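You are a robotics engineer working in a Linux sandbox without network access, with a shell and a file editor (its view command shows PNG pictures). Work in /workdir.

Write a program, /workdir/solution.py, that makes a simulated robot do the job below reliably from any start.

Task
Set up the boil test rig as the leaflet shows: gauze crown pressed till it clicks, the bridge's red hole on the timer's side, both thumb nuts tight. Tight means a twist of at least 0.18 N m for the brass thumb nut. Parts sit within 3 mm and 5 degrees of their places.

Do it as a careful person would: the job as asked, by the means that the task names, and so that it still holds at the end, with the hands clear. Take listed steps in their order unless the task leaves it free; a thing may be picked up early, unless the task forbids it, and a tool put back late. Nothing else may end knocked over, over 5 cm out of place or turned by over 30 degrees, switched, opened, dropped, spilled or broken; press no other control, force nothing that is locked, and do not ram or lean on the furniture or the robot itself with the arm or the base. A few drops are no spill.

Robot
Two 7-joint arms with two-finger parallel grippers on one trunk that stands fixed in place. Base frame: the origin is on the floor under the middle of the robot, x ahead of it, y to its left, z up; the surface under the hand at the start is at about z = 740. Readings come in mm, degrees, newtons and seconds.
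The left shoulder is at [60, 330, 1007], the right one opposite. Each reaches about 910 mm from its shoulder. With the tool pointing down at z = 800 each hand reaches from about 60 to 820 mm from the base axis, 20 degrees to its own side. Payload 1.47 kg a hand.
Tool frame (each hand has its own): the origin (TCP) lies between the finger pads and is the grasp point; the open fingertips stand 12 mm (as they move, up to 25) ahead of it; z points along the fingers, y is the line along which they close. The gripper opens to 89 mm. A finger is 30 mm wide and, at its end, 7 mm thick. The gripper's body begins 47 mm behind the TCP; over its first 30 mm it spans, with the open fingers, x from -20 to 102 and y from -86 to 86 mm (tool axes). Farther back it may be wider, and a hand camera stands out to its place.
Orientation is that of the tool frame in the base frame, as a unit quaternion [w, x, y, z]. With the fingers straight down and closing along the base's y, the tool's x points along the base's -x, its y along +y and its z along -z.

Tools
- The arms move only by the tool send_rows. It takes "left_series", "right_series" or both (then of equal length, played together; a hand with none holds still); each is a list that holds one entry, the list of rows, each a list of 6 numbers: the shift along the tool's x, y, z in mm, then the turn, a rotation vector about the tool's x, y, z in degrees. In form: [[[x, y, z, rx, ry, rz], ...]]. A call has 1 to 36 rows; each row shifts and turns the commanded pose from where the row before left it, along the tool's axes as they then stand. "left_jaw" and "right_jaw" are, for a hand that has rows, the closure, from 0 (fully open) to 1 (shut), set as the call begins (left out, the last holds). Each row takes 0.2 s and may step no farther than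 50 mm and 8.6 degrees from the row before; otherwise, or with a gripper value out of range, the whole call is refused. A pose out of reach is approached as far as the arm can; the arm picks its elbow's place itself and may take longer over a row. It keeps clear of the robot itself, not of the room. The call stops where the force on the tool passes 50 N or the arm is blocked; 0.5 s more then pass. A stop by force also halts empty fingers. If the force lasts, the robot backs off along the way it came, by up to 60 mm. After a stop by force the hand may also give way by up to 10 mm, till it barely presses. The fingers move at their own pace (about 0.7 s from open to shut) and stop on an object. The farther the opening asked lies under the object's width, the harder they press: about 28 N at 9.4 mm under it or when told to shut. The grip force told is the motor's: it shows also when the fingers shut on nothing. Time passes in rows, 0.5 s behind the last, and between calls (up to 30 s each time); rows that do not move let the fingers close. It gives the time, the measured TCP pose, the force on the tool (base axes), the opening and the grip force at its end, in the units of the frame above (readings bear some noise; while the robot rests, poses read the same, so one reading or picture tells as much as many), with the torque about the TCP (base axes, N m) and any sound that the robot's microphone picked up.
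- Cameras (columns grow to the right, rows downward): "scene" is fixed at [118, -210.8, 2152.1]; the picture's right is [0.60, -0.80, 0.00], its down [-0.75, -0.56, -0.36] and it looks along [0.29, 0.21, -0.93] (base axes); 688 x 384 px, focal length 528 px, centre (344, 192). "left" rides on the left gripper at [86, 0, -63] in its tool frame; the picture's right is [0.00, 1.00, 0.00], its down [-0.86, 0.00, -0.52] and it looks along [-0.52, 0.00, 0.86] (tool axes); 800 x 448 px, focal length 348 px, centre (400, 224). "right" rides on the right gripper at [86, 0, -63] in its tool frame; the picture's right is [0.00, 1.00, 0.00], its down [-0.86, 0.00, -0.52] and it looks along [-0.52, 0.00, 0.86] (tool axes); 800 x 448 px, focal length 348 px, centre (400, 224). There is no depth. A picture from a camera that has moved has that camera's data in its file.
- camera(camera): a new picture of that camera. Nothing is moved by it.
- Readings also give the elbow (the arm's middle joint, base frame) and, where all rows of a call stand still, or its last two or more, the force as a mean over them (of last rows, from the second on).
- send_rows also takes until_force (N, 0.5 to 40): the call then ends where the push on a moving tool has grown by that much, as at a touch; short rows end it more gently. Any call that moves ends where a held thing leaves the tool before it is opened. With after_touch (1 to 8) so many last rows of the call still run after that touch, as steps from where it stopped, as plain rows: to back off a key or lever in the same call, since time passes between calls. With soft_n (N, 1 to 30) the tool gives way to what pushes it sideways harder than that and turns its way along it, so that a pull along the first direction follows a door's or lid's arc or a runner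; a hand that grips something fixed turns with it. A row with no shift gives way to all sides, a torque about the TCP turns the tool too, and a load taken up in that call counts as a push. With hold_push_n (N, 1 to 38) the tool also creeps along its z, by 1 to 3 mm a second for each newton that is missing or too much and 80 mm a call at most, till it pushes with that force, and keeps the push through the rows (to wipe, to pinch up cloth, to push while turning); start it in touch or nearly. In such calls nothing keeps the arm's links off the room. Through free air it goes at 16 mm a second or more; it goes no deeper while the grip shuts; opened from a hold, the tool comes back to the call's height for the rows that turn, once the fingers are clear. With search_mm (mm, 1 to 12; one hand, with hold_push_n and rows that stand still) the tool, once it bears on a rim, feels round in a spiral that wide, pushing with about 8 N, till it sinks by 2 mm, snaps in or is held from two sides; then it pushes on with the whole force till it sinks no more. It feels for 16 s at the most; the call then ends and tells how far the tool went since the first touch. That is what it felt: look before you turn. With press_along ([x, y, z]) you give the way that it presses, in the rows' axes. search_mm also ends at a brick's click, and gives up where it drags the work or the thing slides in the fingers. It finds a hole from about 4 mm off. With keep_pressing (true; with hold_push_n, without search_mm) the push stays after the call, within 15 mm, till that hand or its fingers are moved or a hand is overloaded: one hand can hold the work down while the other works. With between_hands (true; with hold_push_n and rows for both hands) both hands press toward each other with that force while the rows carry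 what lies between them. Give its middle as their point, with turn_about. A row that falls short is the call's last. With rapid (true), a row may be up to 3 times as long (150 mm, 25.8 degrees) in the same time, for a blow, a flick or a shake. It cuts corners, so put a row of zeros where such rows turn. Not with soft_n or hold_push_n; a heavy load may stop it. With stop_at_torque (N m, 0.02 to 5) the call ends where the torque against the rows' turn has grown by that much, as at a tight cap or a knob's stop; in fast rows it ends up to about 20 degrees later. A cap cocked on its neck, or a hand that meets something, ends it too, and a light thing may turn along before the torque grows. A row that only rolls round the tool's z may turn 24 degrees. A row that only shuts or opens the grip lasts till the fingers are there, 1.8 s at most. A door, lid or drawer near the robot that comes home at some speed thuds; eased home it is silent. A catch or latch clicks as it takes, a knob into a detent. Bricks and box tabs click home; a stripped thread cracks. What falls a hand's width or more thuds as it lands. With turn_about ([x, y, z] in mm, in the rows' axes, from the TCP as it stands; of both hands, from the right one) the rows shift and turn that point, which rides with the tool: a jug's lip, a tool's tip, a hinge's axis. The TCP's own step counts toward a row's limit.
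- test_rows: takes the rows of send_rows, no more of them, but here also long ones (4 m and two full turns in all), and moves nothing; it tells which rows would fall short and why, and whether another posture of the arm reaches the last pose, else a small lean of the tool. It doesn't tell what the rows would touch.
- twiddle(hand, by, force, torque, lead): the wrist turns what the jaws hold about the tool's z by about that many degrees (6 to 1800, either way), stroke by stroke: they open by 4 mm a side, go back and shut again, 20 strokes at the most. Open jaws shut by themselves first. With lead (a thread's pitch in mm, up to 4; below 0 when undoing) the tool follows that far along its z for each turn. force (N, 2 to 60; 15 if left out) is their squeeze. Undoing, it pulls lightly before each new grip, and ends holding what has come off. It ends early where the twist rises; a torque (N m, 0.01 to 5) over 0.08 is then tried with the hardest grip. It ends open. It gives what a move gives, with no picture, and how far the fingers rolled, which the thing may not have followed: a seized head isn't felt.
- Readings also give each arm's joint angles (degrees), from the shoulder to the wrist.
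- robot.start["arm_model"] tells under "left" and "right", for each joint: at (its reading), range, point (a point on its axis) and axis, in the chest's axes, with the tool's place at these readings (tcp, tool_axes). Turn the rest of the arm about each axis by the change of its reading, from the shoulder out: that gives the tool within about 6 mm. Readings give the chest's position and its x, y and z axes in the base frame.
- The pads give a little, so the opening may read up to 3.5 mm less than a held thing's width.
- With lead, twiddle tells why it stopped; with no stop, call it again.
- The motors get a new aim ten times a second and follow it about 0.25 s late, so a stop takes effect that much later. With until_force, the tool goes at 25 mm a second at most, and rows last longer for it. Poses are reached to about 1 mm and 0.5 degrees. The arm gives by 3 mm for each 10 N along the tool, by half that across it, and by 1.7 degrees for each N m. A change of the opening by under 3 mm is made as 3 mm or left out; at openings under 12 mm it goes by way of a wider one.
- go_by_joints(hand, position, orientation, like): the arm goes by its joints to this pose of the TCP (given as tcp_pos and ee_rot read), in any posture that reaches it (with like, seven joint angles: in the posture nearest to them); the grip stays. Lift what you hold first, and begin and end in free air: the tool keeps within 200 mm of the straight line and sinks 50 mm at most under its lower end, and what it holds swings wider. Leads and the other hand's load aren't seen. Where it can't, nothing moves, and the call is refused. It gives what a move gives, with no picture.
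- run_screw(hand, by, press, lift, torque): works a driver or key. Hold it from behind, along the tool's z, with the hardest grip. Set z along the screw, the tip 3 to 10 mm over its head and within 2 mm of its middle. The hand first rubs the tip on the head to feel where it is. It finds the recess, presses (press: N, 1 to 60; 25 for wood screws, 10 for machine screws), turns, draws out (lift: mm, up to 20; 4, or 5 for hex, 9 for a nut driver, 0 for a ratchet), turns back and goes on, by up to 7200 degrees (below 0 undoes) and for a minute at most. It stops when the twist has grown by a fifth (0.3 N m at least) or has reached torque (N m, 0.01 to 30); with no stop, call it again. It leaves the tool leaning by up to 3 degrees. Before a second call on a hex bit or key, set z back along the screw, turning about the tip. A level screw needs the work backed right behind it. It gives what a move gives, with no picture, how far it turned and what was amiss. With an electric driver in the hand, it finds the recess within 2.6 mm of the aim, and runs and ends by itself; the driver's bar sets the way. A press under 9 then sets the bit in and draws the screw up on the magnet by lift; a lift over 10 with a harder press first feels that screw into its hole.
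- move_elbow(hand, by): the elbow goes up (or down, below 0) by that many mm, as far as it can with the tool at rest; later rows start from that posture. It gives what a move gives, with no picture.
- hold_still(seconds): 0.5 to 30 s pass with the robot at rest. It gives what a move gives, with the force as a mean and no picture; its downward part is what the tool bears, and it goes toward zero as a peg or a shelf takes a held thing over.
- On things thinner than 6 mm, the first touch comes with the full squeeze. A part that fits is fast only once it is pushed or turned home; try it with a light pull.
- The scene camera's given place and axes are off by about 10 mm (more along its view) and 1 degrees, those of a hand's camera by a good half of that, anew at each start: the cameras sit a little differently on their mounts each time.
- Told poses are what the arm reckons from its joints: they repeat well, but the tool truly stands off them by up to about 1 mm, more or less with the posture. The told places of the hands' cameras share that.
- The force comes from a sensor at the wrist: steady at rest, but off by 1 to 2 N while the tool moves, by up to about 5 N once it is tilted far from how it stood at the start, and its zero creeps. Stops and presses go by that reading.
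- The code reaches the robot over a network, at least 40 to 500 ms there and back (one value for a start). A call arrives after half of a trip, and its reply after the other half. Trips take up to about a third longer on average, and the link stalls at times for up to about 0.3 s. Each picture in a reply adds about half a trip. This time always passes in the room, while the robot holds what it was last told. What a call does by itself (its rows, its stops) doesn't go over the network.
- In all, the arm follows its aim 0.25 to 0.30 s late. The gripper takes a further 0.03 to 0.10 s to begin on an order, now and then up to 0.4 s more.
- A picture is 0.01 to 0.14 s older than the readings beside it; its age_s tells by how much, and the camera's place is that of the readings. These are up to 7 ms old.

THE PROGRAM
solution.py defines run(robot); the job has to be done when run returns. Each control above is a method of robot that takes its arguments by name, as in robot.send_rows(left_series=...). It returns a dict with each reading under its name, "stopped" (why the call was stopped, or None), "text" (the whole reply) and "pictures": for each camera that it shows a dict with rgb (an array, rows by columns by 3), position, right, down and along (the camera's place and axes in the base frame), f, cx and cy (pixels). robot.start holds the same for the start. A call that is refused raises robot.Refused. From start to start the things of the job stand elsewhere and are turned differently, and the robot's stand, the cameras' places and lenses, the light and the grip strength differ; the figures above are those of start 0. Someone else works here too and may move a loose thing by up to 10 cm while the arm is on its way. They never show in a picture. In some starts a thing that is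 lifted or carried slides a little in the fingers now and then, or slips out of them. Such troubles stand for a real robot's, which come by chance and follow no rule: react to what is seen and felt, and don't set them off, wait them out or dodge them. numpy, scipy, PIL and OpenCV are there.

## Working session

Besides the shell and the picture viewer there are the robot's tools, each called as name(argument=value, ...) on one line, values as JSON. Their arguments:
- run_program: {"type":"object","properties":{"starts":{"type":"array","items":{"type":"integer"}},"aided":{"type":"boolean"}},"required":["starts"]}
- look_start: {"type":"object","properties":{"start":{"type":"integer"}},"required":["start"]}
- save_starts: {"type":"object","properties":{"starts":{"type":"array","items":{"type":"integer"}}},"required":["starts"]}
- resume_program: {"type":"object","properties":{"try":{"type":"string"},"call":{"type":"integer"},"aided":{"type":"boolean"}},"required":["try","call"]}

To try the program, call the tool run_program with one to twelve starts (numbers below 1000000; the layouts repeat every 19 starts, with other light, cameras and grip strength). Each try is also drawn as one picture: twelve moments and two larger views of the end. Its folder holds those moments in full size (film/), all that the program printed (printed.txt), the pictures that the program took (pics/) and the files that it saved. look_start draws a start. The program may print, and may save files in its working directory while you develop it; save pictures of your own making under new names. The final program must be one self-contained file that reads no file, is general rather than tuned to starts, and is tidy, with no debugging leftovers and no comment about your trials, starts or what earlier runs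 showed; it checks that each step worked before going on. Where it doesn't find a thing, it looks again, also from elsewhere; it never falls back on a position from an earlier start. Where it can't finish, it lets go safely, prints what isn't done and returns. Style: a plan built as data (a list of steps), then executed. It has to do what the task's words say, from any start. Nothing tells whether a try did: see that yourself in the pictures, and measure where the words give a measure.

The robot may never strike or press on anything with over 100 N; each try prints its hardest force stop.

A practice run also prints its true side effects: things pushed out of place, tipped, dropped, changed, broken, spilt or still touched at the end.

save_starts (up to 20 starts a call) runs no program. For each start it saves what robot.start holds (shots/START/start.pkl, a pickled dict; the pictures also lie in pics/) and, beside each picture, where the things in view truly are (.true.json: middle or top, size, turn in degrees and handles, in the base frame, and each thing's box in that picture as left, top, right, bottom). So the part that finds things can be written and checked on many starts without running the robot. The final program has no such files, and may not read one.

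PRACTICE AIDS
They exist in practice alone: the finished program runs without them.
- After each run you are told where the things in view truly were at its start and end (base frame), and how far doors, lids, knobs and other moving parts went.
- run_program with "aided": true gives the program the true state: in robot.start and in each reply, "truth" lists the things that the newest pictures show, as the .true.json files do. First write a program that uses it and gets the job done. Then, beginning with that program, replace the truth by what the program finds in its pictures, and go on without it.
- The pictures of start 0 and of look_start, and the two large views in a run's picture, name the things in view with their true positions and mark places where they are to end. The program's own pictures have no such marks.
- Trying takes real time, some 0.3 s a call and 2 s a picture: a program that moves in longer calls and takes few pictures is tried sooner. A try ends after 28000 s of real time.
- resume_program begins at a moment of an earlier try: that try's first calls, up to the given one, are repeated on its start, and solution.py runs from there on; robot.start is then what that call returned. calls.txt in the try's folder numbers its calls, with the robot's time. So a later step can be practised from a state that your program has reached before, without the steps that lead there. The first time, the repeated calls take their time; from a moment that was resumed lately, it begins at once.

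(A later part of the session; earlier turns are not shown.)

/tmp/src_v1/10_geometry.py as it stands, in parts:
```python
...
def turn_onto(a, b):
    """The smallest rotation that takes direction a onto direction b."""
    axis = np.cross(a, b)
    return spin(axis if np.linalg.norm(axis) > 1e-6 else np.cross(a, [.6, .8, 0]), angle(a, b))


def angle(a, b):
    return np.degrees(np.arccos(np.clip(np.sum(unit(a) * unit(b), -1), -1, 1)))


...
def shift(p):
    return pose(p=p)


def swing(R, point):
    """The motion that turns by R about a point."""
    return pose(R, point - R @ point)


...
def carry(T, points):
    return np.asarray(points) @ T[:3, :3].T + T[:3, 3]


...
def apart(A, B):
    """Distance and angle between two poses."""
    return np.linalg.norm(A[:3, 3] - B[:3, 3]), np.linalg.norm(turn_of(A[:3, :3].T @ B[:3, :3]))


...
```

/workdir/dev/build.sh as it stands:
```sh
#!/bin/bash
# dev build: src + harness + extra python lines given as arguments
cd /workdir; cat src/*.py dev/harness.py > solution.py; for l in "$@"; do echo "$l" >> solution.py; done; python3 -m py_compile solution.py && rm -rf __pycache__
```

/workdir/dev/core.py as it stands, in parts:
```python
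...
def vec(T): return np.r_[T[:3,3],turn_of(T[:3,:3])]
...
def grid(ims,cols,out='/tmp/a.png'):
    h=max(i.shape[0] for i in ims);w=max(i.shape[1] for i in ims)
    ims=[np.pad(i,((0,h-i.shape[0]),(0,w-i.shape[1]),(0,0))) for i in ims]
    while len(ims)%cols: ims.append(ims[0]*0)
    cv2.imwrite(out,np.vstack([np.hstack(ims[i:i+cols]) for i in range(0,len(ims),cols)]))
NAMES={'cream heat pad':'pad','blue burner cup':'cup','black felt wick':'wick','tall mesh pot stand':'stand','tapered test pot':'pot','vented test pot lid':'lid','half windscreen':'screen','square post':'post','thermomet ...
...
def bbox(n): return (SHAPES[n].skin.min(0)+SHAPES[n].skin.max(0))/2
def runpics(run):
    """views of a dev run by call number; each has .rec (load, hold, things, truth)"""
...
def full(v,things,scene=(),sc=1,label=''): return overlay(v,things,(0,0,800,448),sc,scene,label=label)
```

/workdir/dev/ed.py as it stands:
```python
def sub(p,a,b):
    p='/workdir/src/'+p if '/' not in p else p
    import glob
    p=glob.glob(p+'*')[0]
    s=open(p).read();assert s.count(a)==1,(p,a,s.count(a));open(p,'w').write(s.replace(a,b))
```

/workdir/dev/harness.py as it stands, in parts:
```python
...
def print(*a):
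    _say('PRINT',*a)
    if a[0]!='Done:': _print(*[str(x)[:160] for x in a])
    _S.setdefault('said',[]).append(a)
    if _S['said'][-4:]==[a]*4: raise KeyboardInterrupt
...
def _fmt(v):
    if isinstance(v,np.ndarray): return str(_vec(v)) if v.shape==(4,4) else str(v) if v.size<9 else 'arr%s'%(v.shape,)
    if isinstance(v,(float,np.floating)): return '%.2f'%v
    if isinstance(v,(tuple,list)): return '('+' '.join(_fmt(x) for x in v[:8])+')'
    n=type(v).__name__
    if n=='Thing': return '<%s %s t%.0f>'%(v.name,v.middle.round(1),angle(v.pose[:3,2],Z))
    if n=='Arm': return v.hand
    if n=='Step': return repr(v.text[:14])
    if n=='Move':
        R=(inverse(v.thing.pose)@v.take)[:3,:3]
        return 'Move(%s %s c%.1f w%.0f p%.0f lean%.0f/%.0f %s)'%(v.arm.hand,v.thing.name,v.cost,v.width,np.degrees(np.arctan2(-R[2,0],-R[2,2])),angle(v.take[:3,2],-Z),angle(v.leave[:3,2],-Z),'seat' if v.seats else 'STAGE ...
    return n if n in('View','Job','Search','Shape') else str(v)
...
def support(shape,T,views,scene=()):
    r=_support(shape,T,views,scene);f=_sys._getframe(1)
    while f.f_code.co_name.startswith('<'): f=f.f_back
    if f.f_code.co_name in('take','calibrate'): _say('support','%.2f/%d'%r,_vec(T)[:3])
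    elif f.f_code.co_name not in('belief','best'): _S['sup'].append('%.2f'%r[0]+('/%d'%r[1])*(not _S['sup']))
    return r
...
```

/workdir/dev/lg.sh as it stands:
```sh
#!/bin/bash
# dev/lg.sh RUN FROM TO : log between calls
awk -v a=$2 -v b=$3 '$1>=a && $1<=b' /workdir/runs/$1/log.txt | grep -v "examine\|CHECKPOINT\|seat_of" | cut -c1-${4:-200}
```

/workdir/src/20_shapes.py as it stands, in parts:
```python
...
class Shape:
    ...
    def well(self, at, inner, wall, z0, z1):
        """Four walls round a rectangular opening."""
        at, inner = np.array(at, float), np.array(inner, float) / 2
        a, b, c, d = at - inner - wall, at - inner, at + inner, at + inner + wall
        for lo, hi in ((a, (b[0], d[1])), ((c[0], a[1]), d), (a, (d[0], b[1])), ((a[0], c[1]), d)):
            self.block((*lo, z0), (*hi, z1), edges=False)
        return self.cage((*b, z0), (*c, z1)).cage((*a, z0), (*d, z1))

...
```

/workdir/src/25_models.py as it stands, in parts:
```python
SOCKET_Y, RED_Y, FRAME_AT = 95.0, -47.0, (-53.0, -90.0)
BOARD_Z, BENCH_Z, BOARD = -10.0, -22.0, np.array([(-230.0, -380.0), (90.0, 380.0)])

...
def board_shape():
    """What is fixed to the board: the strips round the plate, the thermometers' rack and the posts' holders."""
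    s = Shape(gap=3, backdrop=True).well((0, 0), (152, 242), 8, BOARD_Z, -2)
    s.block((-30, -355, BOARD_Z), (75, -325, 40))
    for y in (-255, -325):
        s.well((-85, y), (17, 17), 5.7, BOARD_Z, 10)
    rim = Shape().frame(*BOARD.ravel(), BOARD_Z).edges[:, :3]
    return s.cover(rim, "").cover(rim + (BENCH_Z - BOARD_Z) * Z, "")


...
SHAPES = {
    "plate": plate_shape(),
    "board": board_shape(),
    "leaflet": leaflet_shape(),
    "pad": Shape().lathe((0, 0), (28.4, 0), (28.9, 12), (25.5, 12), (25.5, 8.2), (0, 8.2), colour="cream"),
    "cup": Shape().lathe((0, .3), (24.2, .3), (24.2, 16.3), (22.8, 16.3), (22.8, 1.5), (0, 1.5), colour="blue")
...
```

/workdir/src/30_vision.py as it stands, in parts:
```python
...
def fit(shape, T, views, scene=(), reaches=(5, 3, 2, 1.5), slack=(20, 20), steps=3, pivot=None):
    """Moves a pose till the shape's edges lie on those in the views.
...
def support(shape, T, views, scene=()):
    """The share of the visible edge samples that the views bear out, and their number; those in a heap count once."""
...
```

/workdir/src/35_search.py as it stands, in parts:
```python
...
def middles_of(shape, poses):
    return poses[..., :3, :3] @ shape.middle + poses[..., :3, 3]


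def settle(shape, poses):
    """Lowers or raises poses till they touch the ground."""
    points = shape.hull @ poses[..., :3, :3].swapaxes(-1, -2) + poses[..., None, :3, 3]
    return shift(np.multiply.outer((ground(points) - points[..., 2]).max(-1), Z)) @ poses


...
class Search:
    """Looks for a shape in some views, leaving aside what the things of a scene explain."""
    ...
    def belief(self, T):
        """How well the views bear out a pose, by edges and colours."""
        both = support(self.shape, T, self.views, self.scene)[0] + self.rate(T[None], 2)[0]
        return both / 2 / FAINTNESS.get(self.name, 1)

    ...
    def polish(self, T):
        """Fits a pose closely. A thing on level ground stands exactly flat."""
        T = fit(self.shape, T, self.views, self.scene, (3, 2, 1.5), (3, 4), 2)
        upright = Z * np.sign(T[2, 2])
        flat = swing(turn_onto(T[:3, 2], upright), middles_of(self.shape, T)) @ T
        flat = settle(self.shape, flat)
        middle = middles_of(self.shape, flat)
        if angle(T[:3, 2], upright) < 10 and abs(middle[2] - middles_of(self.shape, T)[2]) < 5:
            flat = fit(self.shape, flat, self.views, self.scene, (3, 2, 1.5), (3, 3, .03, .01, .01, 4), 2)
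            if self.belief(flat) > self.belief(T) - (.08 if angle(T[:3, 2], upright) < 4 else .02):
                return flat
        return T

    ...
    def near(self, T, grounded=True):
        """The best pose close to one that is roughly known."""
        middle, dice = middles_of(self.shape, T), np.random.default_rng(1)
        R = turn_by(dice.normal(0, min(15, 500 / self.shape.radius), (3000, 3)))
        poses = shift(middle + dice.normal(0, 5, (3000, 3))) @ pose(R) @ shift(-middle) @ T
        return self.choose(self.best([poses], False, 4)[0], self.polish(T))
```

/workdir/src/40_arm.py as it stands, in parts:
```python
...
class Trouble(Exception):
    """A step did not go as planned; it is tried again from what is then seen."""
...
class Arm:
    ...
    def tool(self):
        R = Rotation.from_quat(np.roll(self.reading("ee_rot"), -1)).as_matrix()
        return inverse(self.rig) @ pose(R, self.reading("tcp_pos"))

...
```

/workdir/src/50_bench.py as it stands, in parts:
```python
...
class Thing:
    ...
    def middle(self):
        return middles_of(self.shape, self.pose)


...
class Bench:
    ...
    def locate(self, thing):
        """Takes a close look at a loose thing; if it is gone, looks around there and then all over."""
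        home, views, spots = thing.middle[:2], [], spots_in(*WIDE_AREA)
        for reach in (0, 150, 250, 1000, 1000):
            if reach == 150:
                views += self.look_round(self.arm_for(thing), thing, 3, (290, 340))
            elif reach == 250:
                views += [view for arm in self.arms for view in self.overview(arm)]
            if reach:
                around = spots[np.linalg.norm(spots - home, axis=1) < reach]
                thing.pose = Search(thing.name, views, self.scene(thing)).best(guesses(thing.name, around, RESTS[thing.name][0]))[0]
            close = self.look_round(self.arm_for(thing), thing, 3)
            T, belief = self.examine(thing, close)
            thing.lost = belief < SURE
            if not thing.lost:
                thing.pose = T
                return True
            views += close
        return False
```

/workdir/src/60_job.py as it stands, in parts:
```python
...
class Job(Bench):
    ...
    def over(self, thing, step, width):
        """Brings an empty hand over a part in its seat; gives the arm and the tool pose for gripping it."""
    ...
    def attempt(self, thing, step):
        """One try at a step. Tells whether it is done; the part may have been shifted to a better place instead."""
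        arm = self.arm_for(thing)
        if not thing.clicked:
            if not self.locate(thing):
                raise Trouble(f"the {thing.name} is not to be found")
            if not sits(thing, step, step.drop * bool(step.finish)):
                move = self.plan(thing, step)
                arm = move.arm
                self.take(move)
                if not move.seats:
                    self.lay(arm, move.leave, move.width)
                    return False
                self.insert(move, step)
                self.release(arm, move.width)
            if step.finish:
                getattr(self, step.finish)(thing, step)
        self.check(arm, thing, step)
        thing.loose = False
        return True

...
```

```bash
cd /workdir; python3 dev/moves.py 025_start1 025_start17 025_start11 025_start7 | cut -c1-200 | head -30; n=$(grep "did not come up" runs/025_start11/log.txt | head -1 | awk '{print $1}'); dev/lg.sh 025_start11 $((n-12)) $((n+42)) 170 | head -48; n=$(grep "did not get round" runs/025_start7/log.txt | head -1 | awk '{print $1}'); dev/lg.sh 025_start7 $((n-8)) $((n+14)) 170
```

```text
025_start1
   nut calls 419-443 [ -0.  95. 164.] -> [ -0.  95. 157.] yaw +159 tilt 0>0
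   nut calls 471-495 [ -0. -95. 164.] -> [ -0. -94. 157.] yaw +156 tilt 0>0
025_start17
   nut calls 435-459 [ -0.  95. 164.] -> [ -0.  95. 157.] yaw +154 tilt 0>0
025_start11
   nut calls 437-461 [  0.  95. 164.] -> [  0.  95. 157.] yaw +155 tilt 0>0
   nut calls 488-513 [  0. -95. 165.] -> [  0. -94. 157.] yaw +78 tilt 0>0
025_start7
   stand calls 76-78 [-85. 300.  22.] -> [-49. 254.  22.] yaw +3 tilt 0>0
   stand calls 153-155 [-49. 254.  22.] -> [-63. 253.  31.] yaw +9 tilt 0>19
   stand calls 155-160 [-63. 253.  31.] -> [-50. 268.  22.] yaw -7 tilt 19>0
   nut calls 424-448 [ -0.  96. 164.] -> [ -0.  95. 157.] yaw +153 tilt 0>0
   nut calls 475-501 [ -0. -94. 164.] -> [ -0. -95. 157.] yaw +150 tilt 0>0
 307 < locate True <post [-85.3 -254.9 69.5] t0>err[-0.3 -0.9 -0.6] t0/0
 307 > take Move(left post c3.6 w14 p-22 lean22/22 seat) [728s/841s]
 310 support 0.37/69 [-85.5 -255.6 -10. ]
 311 . l until_force=5 p [-85.6 -252. 120.1] F [0.2 -0.3 -0.1] w 26.8 0.1
 312 . l left_jaw=0.96 p [-85.5 -251.9 120.5] F [0.5 -0.1 0.1] w 14.4 28.0
 313 < inspect [3.5 0. 130.4 0.1 -158. -0.1] err[0.1 -1.4 -0.6] t0/0 0.38/66 0.41 0.47 0.44 0.40 0.48 0.34
 314 . l until_force=12 p [-85.6 -251.6 120.6] F [0.9 0. 0. ] w 14.4 27.9 stopped in row 4 TOUCH
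 315 . l until_force=3.0 p [-85.1 -251.9 120.6] F [0.4 1.6 0. ] w 14.4 28.5
 316 . l left_jaw=0.7 p [-85.8 -252.9 120.8] F [0.4 -0.2 -0.1] w 26.4 0.1
 317 PRINT left post in its socket: the post did not come up
 320 . r go_by_joints p [-82.2 -270. 240.3] F [-0.2 -0.1 0.1] w 88.7 0.1
 326 < locate True <post [-85.3 -254.3 69.5] t0>err[-0.4 -0.3 -0.6] t0/0
 326 > take Move(left post c3.6 w14 p-22 lean22/22 seat) [777s/875s]
 330 support 0.36/70 [-85.7 -254.8 -10. ]
 331 . l until_force=5 p [-86. -252.3 119.6] F [0.2 -0.4 0. ] w 26.4 0.0
 332 . l left_jaw=0.96 p [-85.7 -252. 119.5] F [0.8 -0.3 0. ] w 14.8 26.8
 333 < inspect [-2.6 0.1 130.3 -176.4 0.3 -34.3] err[-0.7 -0.8 -1.4] t0/0 0.35/92 0.35 0.36 0.33 0.40 0.32 0.28
 334 . l until_force=12 p [-85.8 -251.2 120.1] F [2. 0.5 0. ] w 14.8 25.6 stopped in row 4 TOUCH
 335 . l until_force=3.0 p [-85.9 -251.9 119.9] F [2.1 1.4 0. ] w 14.8 26.4
 336 . l left_jaw=0.7 p [-86.5 -252.9 119.9] F [0.3 -0.3 0.2] w 27.2 0.1
 337 PRINT left post in its socket: the post did not come up
 340 . r go_by_joints p [-90. -233.4 239.5] F [-0.3 -0.3 -0.1] w 88.7 0.0
 346 < locate True <post [-85.7 -254.8 69.5] t0>err[-0.8 -0.8 -0.6] t0/0
 346 > take Move(right post c3.7 w14 p-22 lean22/22 seat) [830s/912s]
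 348 support 0.42/66 [-84.8 -254.6 -10. ]
 349 . r until_force=5 p [-84.2 -251.8 120. ] F [-0.1 -0.4 0. ] w 26.4 0.1
 350 . r right_jaw=0.96 p [-84.4 -251.7 119.6] F [-0.8 -0.4 -0.1] w 14.1 27.6
 351 < inspect [-0.4 2.6 129.4 115.1 -115.5 22.6] err[-0.3 -0.3 -0.4] t0/0 0.43/74 0.43 0.46 0.28 0.24 0.32 0.45
 352 . r until_force=12 p [-84.4 -252.1 165.5] F [-0.3 -0.3 -0.8] w 14.1 27.8
 353 < inspect [-0.3 2.5 129.1 115. -115.7 22.8] err[-0.4 -0.6 -0.2] t0/0 0.53/80 0.56 0.56 0.48 0.52 0.34 0.44
 353 > insert Move(right post c3.7 w14 p-22 lean22/22 seat) 'left post in i' [844s/923s]
 355 < inspect [-0.3 2.2 128.5 115.1 -115.7 22.8] err[-0.5 0. 0.8] t0/0 0.47/80 0.49 0.48 0.52 0.50 0.37 0.44
 356 . r until_force=3.0 p [-2.1 94.7 129.8] F [-0.5 0.5 0.5] w 14.1 27.9 stopped in row 17 TOUCH
 356 < lower 1.25 
 357 . r right_jaw=0.7 p [-2.6 93.8 129.7] F [-0.5 0. -0.3] w 27.2 0.1
 153 < locate True <crown [-56.6 178.2 1.7] t0>err[0.9 0.4 0.1] t0/0
 153 > take Move(left crown c0.9 w53 p-0 lean0/0 seat) [349s/515s]
 155 support 0.50/170 [-56.6 177.9 -10.4]
 156 . l until_force=5 p [-57. 176.2 43.6] F [-0.4 -1.9 3.5] w 67.6 0.4 stopped in row 7 TOUCH
 157 . l left_jaw=0.26 p [-57.2 177.8 43.5] F [-0.5 -2. 3.3] w 67.6 0.4
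 158 . l p [-55.8 179.3 56.9] F [-0.2 -0.9 3.3] w 66.4 0.3
 158 PRINT gauze crown clicked onto the cup: the fingers did not get round the crown
 164 < locate True <crown [-56.2 178.3 1.7] t0>err[1.3 0.5 0.1] t0/0
 164 > take Move(left crown c0.9 w53 p0 lean0/0 seat) [368s/538s]
 166 support 0.49/170 [-56.3 178.1 -10.4]
 167 . l until_force=5 p [-56.2 178.4 16.5] F [-0.2 0. 0.1] w 65.6 0.0
 168 . l left_jaw=0.52 p [-56.2 178.3 16.8] F [-0.4 -0.2 0.2] w 52.8 26.4
 169 < inspect [0.1 -0. 27.2 -173.8 -46.6 -0.5] err[1.1 0.5 0.1] t0/0 0.48/165 0.47 0.48 0.47 0.37 0.40 0.28
 170 . l until_force=12 p [-56.2 178.1 47.1] F [-0.2 0.2 -0.3] w 52.8 26.0
 171 < inspect [0.1 -0. 27.2 -173.8 -46.6 -0.5] err[1.1 0.3 0.4] t0/0 0.52/165 0.52 0.52 0.52 0.47 0.44 0.25
 171 > insert Move(left crown c0.9 w53 p0 lean0/0 seat) 'gauze crown cl' [385s/550s]
```

View /workdir/runs/025_start17/film.png

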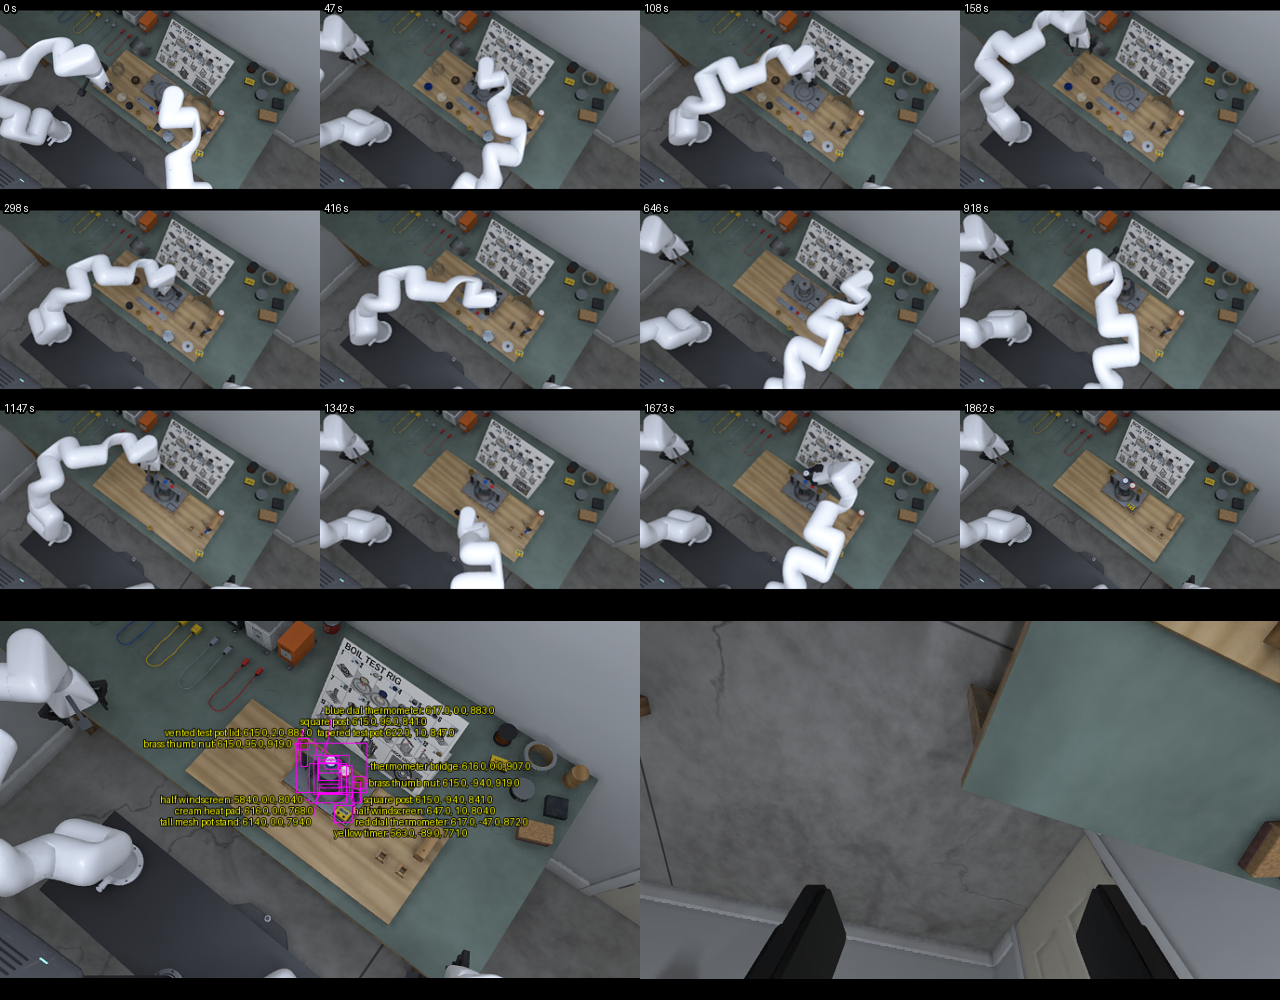

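```bash
cd /workdir; ls runs/025_start11; sed -n '310,317p' runs/025_start11/calls.txt | cut -c1-400; cat > /tmp/t.py <<'EOF'
exec(open('dev/core.py').read())
P=runpics('025_start11');ims=[]
for n in (310,313,333,351):
    v=P[n];r=v.rec;ims.append(full(v,[(SHAPES[k],T) for k,T,l in r['things'] if k in('post','board','red','blue')],label=str(n)))
grid(ims,2)
EOF
OMP_NUM_THREADS=1 python3 /tmp/t.py
```

```text
calls.txt
ck0.pkl
ck1.pkl
ck10.pkl
ck11.pkl
ck12.pkl
ck13.pkl
ck14.pkl
ck15.pkl
ck16.pkl
ck2.pkl
ck3.pkl
ck4.pkl
ck5.pkl
ck6.pkl
ck7.pkl
ck8.pkl
ck9.pkl
film
film.png
log.txt
pics
pics.pkl
printed.txt
solution.py
310 744.5 s camera
311 747.1 s send_rows
312 748.2 s send_rows
313 748.3 s camera
314 750.3 s send_rows
315 751.2 s send_rows
316 752.3 s send_rows
317 753.8 s send_rows
```

View /tmp/a.png

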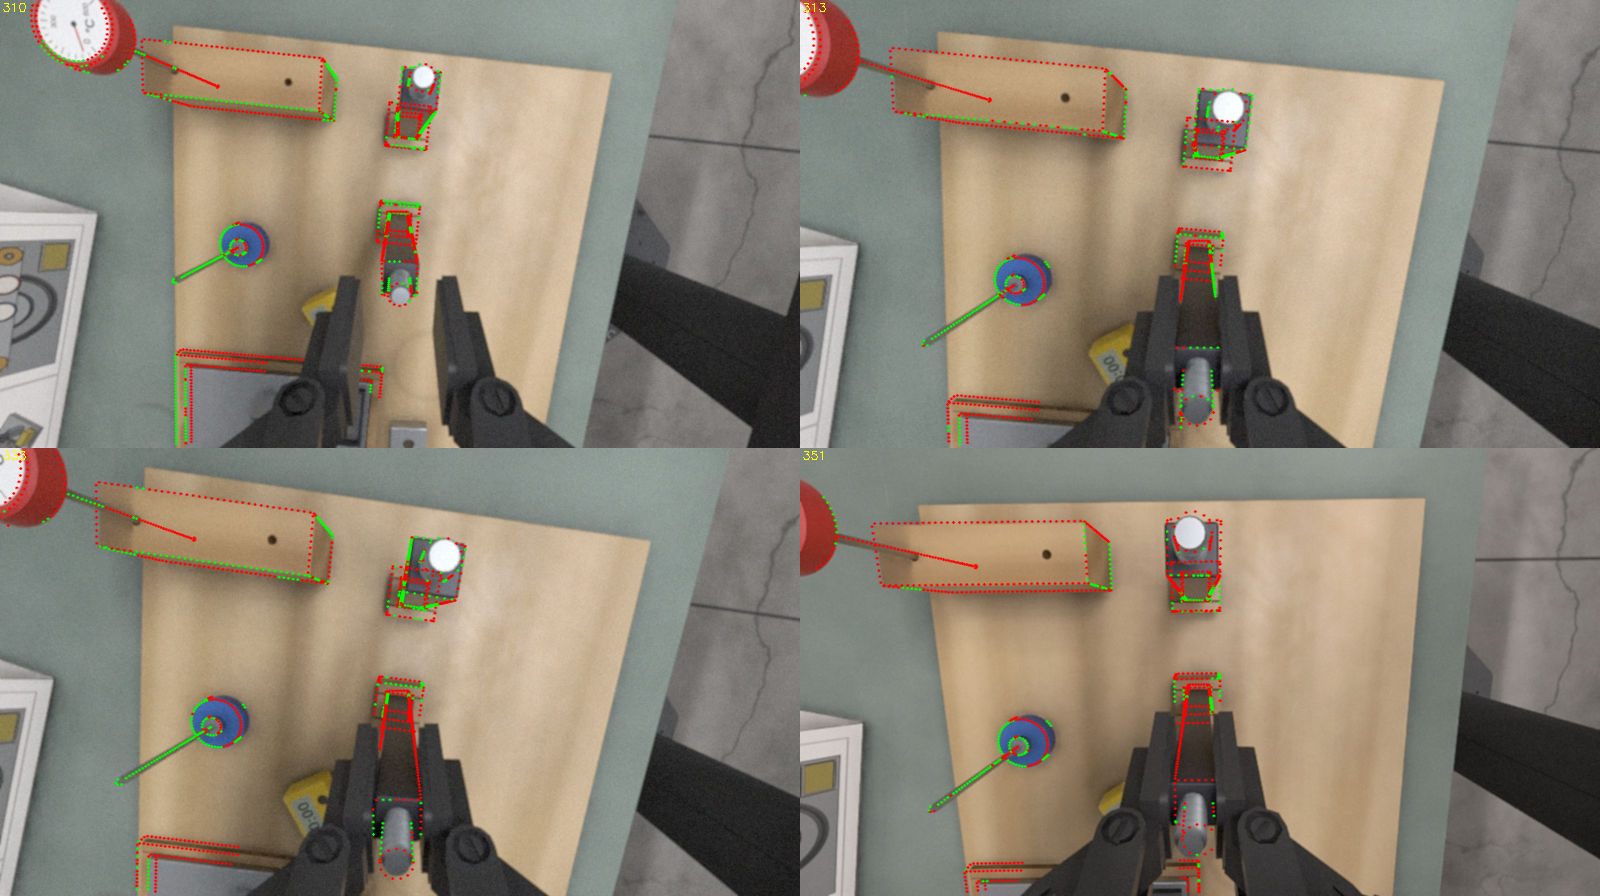

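```bash
cd /workdir; cat > /tmp/e6.py <<'EOF'
exec(open('/workdir/dev/ed.py').read())
sub('25','''BOARD_Z, BENCH_Z, BOARD =''','''SOCKETS, HOLDERS = ((0, SOCKET_Y), (0, -SOCKET_Y)), ((-85, -255), (-85, -325))    # the posts' square wells
BOARD_Z, BENCH_Z, BOARD =''')
sub('25','''    for y in (-255, -325):
        s.well((-85, y), (17, 17), 5.7, BOARD_Z, 10)
''','''    for at in HOLDERS:
        s.well(at, (17, 17), 5.7, BOARD_Z, 10)
''')
sub('35','''A thing on level ground stands exactly flat."""''','''A thing on level ground stands exactly flat, and a post in a well stands square."""''')
sub('35','''        if angle(T[:3, 2], upright) < 10 and abs(''','''        if self.name == "post" and np.linalg.norm(middle[:2] - (*SOCKETS, *HOLDERS), axis=1).min() < 3 and T[2, 2] > .999:
            return fit(self.shape, shift(T[:3, 3]), self.views, self.scene, (3, 2, 1.5), (2, 2, 2, .5, .5, .01), 2)
        if angle(T[:3, 2], upright) < 10 and abs(''')
EOF
python3 /tmp/e6.py; cat > /tmp/nb.py <<'EOF'
exec(open('dev/core.py').read())
for run in sys.argv[1:]:
    P=runpics(run);R=P.recs;out=[];t0=time.time()
    for i,r in enumerate(R[:-1]):
        if R[i+1]['load'] and not r['load'] and i>5:
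            vs=[P[R[k]['n']] for k in range(i-3,i)];th=[Thing(n,T,l) for n,T,l in r['things']]
            tg=min((t for t in th if t.name==R[i+1]['load']),key=lambda t:apart(t.pose,R[i+1]['tool']@R[i+1]['hold'])[0])
            for o in th:
                if o.loose and o is not tg and np.linalg.norm((o.middle-tg.middle)[:2])<230:
                    sc=[(t.shape,t.pose) for t in th if t is not o];T=fit(o.shape,o.pose,vs,sc,(3,2,1.5),(1,1));sh,c=support(o.shape,T,vs,sc)
                    cc=carry(r['rig']@o.pose,bbox(o.name));d=min([np.linalg.norm(cc-t['centre']) for k in range(i-3,i) for t in R[k]['truth'] if NAMES.get(t['name'])==o.name]+[999])
                    b=Search(o.name,vs,sc).belief(T);out.append((b,sh,c,o.name,d,r['n'],np.linalg.norm((o.middle-tg.middle)[:2])))
            P.clear()
    print(run,len(out),'%.0fs'%(time.time()-t0),'few',sum(o[2]<50 for o in out))
    for o in sorted(out):
        if o[2]>=50 and (o[0]<.3 or o[4]>4): print('  b%.2f s%.2f/%d %s off %.0f call %d dist %d'%o)
EOF
(OMP_NUM_THREADS=1 python3 /tmp/nb.py 025_start7 025_start1 024_start8 > /tmp/nb1.txt 2>&1 &); OMP_NUM_THREADS=1 python3 /tmp/nb.py 025_start11 025_start17 024_start4 | head -40; sleep 5; head -40 /tmp/nb1.txt
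```

```text
025_start11 53 12s few 2
  b0.50 s0.53/240 nut off 267 call 209 dist 98
025_start17 45 10s few 0
  b0.41 s0.61/82 nut off 116 call 132 dist 183
  b0.44 s0.56/176 nut off 116 call 418 dist 116
  b0.45 s0.50/132 nut off 116 call 205 dist 116
024_start4 47 11s few 1
  b0.26 s0.40/229 post off 1 call 227 dist 146
  b0.30 s0.39/180 post off 1 call 227 dist 129
  b0.44 s0.45/174 nut off 138 call 205 dist 78
025_start7 48 10s few 1
  b0.05 s0.06/991 stand off 59 call 133 dist 81
  b0.10 s0.11/785 stand off 59 call 108 dist 102
  b0.11 s0.12/1048 stand off 59 call 84 dist 83
  b0.12 s0.13/1056 stand off 48 call 166 dist 124
  b0.24 s0.43/137 crown off 1 call 133 dist 205
  b0.25 s0.47/103 post off 0 call 264 dist 143
  b0.27 s0.46/158 crown off 1 call 108 dist 188
  b0.53 s0.57/246 nut off 260 call 239 dist 121
025_start1 44 9s few 1
  b0.58 s0.70/273 nut off 285 call 207 dist 160
024_start8 57 12s few 2
  b0.22 s0.33/75 blue off 1 call 475 dist 99
  b0.27 s0.54/79 screen off 1 call 110 dist 208
  b0.43 s0.49/178 nut off 418 call 267 dist 174
  b0.55 s0.60/241 nut off 418 call 289 dist 84
  b0.55 s0.65/249 nut off 418 call 344 dist 55
  b0.56 s0.63/247 nut off 418 call 370 dist 98
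```

```bash
cd /workdir; cat > /tmp/e7.py <<'EOF'
exec(open('/workdir/dev/ed.py').read())
sub('50','''        """Takes a close look at a loose thing; if it is gone, looks around there and then all over."""''',
'''        """Gives close views of a loose thing, or none; if it is gone, looks around there and then all over."""''')
sub('50','''                thing.pose = T
                return True
            views += close
        return False
''','''                thing.pose = T
                return close
            views += close
        return []

    def notice(self, thing, views):
        """Looks for each loose neighbour of a thing that is missing from the views; it may now be in the way."""
        for other in self.things:
            if other.loose and not other.lost and 0 < np.linalg.norm((other.middle - thing.middle)[:2]) < 260:
                scene = self.scene(other)
                seen = fit(other.shape, other.pose, views, scene, (3, 2, 1.5), (1, 1))
                share, count = support(other.shape, seen, views, scene)
                if share < .22 and count > 50:
                    self.locate(other)
''')
sub('60','''            if not self.locate(thing):
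                raise Trouble(f"the {thing.name} is not to be found")
''','''            views = self.locate(thing)
            if not views:
                raise Trouble(f"the {thing.name} is not to be found")
            self.notice(thing, views)
''')
sub('/workdir/dev/harness.py',"if isinstance(v,(tuple,list)): return","if isinstance(v,list) and v and type(v[0]).__name__=='View': return '%dviews'%len(v)\n    if isinstance(v,(tuple,list)): return")
sub('/workdir/dev/harness.py',"not in('belief','best')","not in('belief','best','notice')")
EOF
python3 /tmp/e7.py; cat > /tmp/t.py <<'EOF'
exec(open('dev/core.py').read())
for run,ns in (('025_start11',(307,326,346,361)),('024_start4',(302,366,374))):
    P=runpics(run)
    for n in ns:
        R=[r for r in P.recs if r['n']<=n][-3:];vs=[P[r['n']] for r in R];th=[Thing(*t) for t in R[-1]['things']]
        for o in th:
            if o.name=='post' and np.linalg.norm(o.middle-vs[-1].tool[:3,3])<260:
                T,b=Search('post',vs,[(t.shape,t.pose) for t in th if t is not o]).near(o.pose);print(run,n,vec(T),'%.2f'%b)
EOF
OMP_NUM_THREADS=1 python3 /tmp/t.py; dev/build.sh
```

```text
025_start11 307 [ -84.73 -326.43   -9.28   -0.45   -0.19   -0.  ] 0.48
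025_start11 307 [ -85.58 -254.34   -9.62    0.14    0.04    0.  ] 0.46
025_start11 326 [ -86.28 -324.53  -10.23    0.09    0.45   -0.  ] 0.50
025_start11 326 [ -86.42 -254.15  -10.45    0.02    0.46    0.  ] 0.44
025_start11 346 [ -85.4  -325.16  -10.06   -0.21    0.05    0.  ] 0.51
025_start11 346 [ -85.88 -254.88   -9.64   -0.04    0.1    -0.  ] 0.56
025_start11 361 [-0.39 95.65  2.49 -0.06  0.21  0.  ] 0.27
024_start4 302 [ -85.18 -325.06   -9.89   -0.03   -0.09    0.  ] 0.53
024_start4 302 [ -84.65 -255.14   -9.86   -0.09   -0.21    0.  ] 0.37
024_start4 366 [ 1.   95.09 -0.57 -0.02 -0.29 -0.  ] 0.49
024_start4 374 [ -84.68 -254.84  -10.42   -0.01   -0.15    0.  ] 0.51
```

```bash
cd /workdir; cat > /tmp/e8.py <<'EOF'
exec(open('/workdir/dev/ed.py').read())
sub('35','''        flat = swing(turn_onto(T[:3, 2], upright), middles_of(self.shape, T)) @ T
        flat = settle(self.shape, flat)
        middle = middles_of(self.shape, flat)
        if self.name == "post" and np.linalg.norm(middle[:2] - (*SOCKETS, *HOLDERS), axis=1).min() < 3 and T[2, 2] > .999:
            return fit(self.shape, shift(T[:3, 3]), self.views, self.scene, (3, 2, 1.5), (2, 2, 2, .5, .5, .01), 2)
''','''        flat = settle(self.shape, swing(turn_onto(T[:3, 2], upright), middles_of(self.shape, T)) @ T)
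        middle, play = middles_of(self.shape, flat), 4
        if self.name == "post" and T[2, 2] > 0 and np.linalg.norm(middle[:2] - (*SOCKETS, *HOLDERS), axis=1).min() < 3:
            flat, play = shift(flat[:3, 3]), .01
''')
sub('35','(3, 3, .03, .01, .01, 4), 2)','(3, 3, .03, .01, .01, play), 2)')
EOF
python3 /tmp/e8.py; OMP_NUM_THREADS=1 python3 /tmp/t.py; grep -h "check <post" runs/025*/log.txt | cut -c1-150;  dev/build.sh
```

```text
025_start11 307 [ -85.11 -325.57  -10.     -0.      0.     -0.  ] 0.46
025_start11 307 [ -85.32 -254.41  -10.      0.      0.      0.  ] 0.48
025_start11 326 [ -85.32 -324.69  -10.      0.      0.     -0.  ] 0.49
025_start11 326 [ -85.27 -254.04  -10.      0.      0.      0.  ] 0.44
025_start11 346 [ -85.27 -324.69  -10.     -0.     -0.      0.  ] 0.51
025_start11 346 [ -85.7  -254.82  -10.      0.      0.     -0.  ] 0.57
025_start11 361 [-0.47 95.46  2.34  0.23  0.29 92.59] 0.35
024_start4 302 [ -85.35 -324.99  -10.      0.     -0.      0.  ] 0.53
024_start4 302 [ -85.07 -255.    -10.      0.     -0.      0.  ] 0.37
024_start4 366 [ 0.26 95.16  0.    0.   -0.   -0.  ] 0.48
024_start4 374 [ -84.92 -254.78  -10.     -0.     -0.      0.  ] 0.51
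 344 < check <post [-0.3 94.9 79.1] t0> off 0.6 0.2 err[0. -0.2 -1.1] t0/0 0.50/327 0.53 0.35 0.24 0.18 0.18 0.17
 369 < check <post [0.3 -95.6 79.2] t0> off 0.9 0.1 err[0.7 -0.7 -1. ] t0/0 0.61/311 0.41 0.33 0.31 0.34 0.41 0.30
 362 < check <post [-0.2 95.6 79.4] t1> off 1.3 0.7 err[0.2 -0.5 -0.7] t1/0 0.51/246 0.39 0.19 0.15 0.15 0.15 0.17
 385 < check <post [-0.3 -95.4 79.6] t0> off 0.9 0.4 err[-0.1 -1.5 -0.5] t0/0 0.25/320 0.21 0.18 0.18 0.15 0.15 0.14
 358 < check <post [-0.3 95.1 78.9] t0> off 0.7 0.2 err[-0.2 0.5 -0.9] t0/0 0.81/265 0.36 0.18 0.19 0.19 0.17 0.16
 380 < check <post [-0.5 -95.4 79.4] t0> off 0.7 0.6 err[-0.2 -0. -0.5] t0/0 0.74/339 0.50 0.23 0.15 0.15 0.15 0.16
 353 < check <post [-0.2 95.3 79.5] t0> off 0.4 2.2 err[0.2 0.4 -0.2] t0/0 0.71/275 0.42 0.29 0.27 0.31 0.35 0.37
 377 < check <post [-0.1 -95.3 79.5] t0> off 0.4 2.2 err[0.2 -0.2 -0.2] t0/0 0.73/324 0.49 0.25 0.15 0.15 0.15 0.14
```

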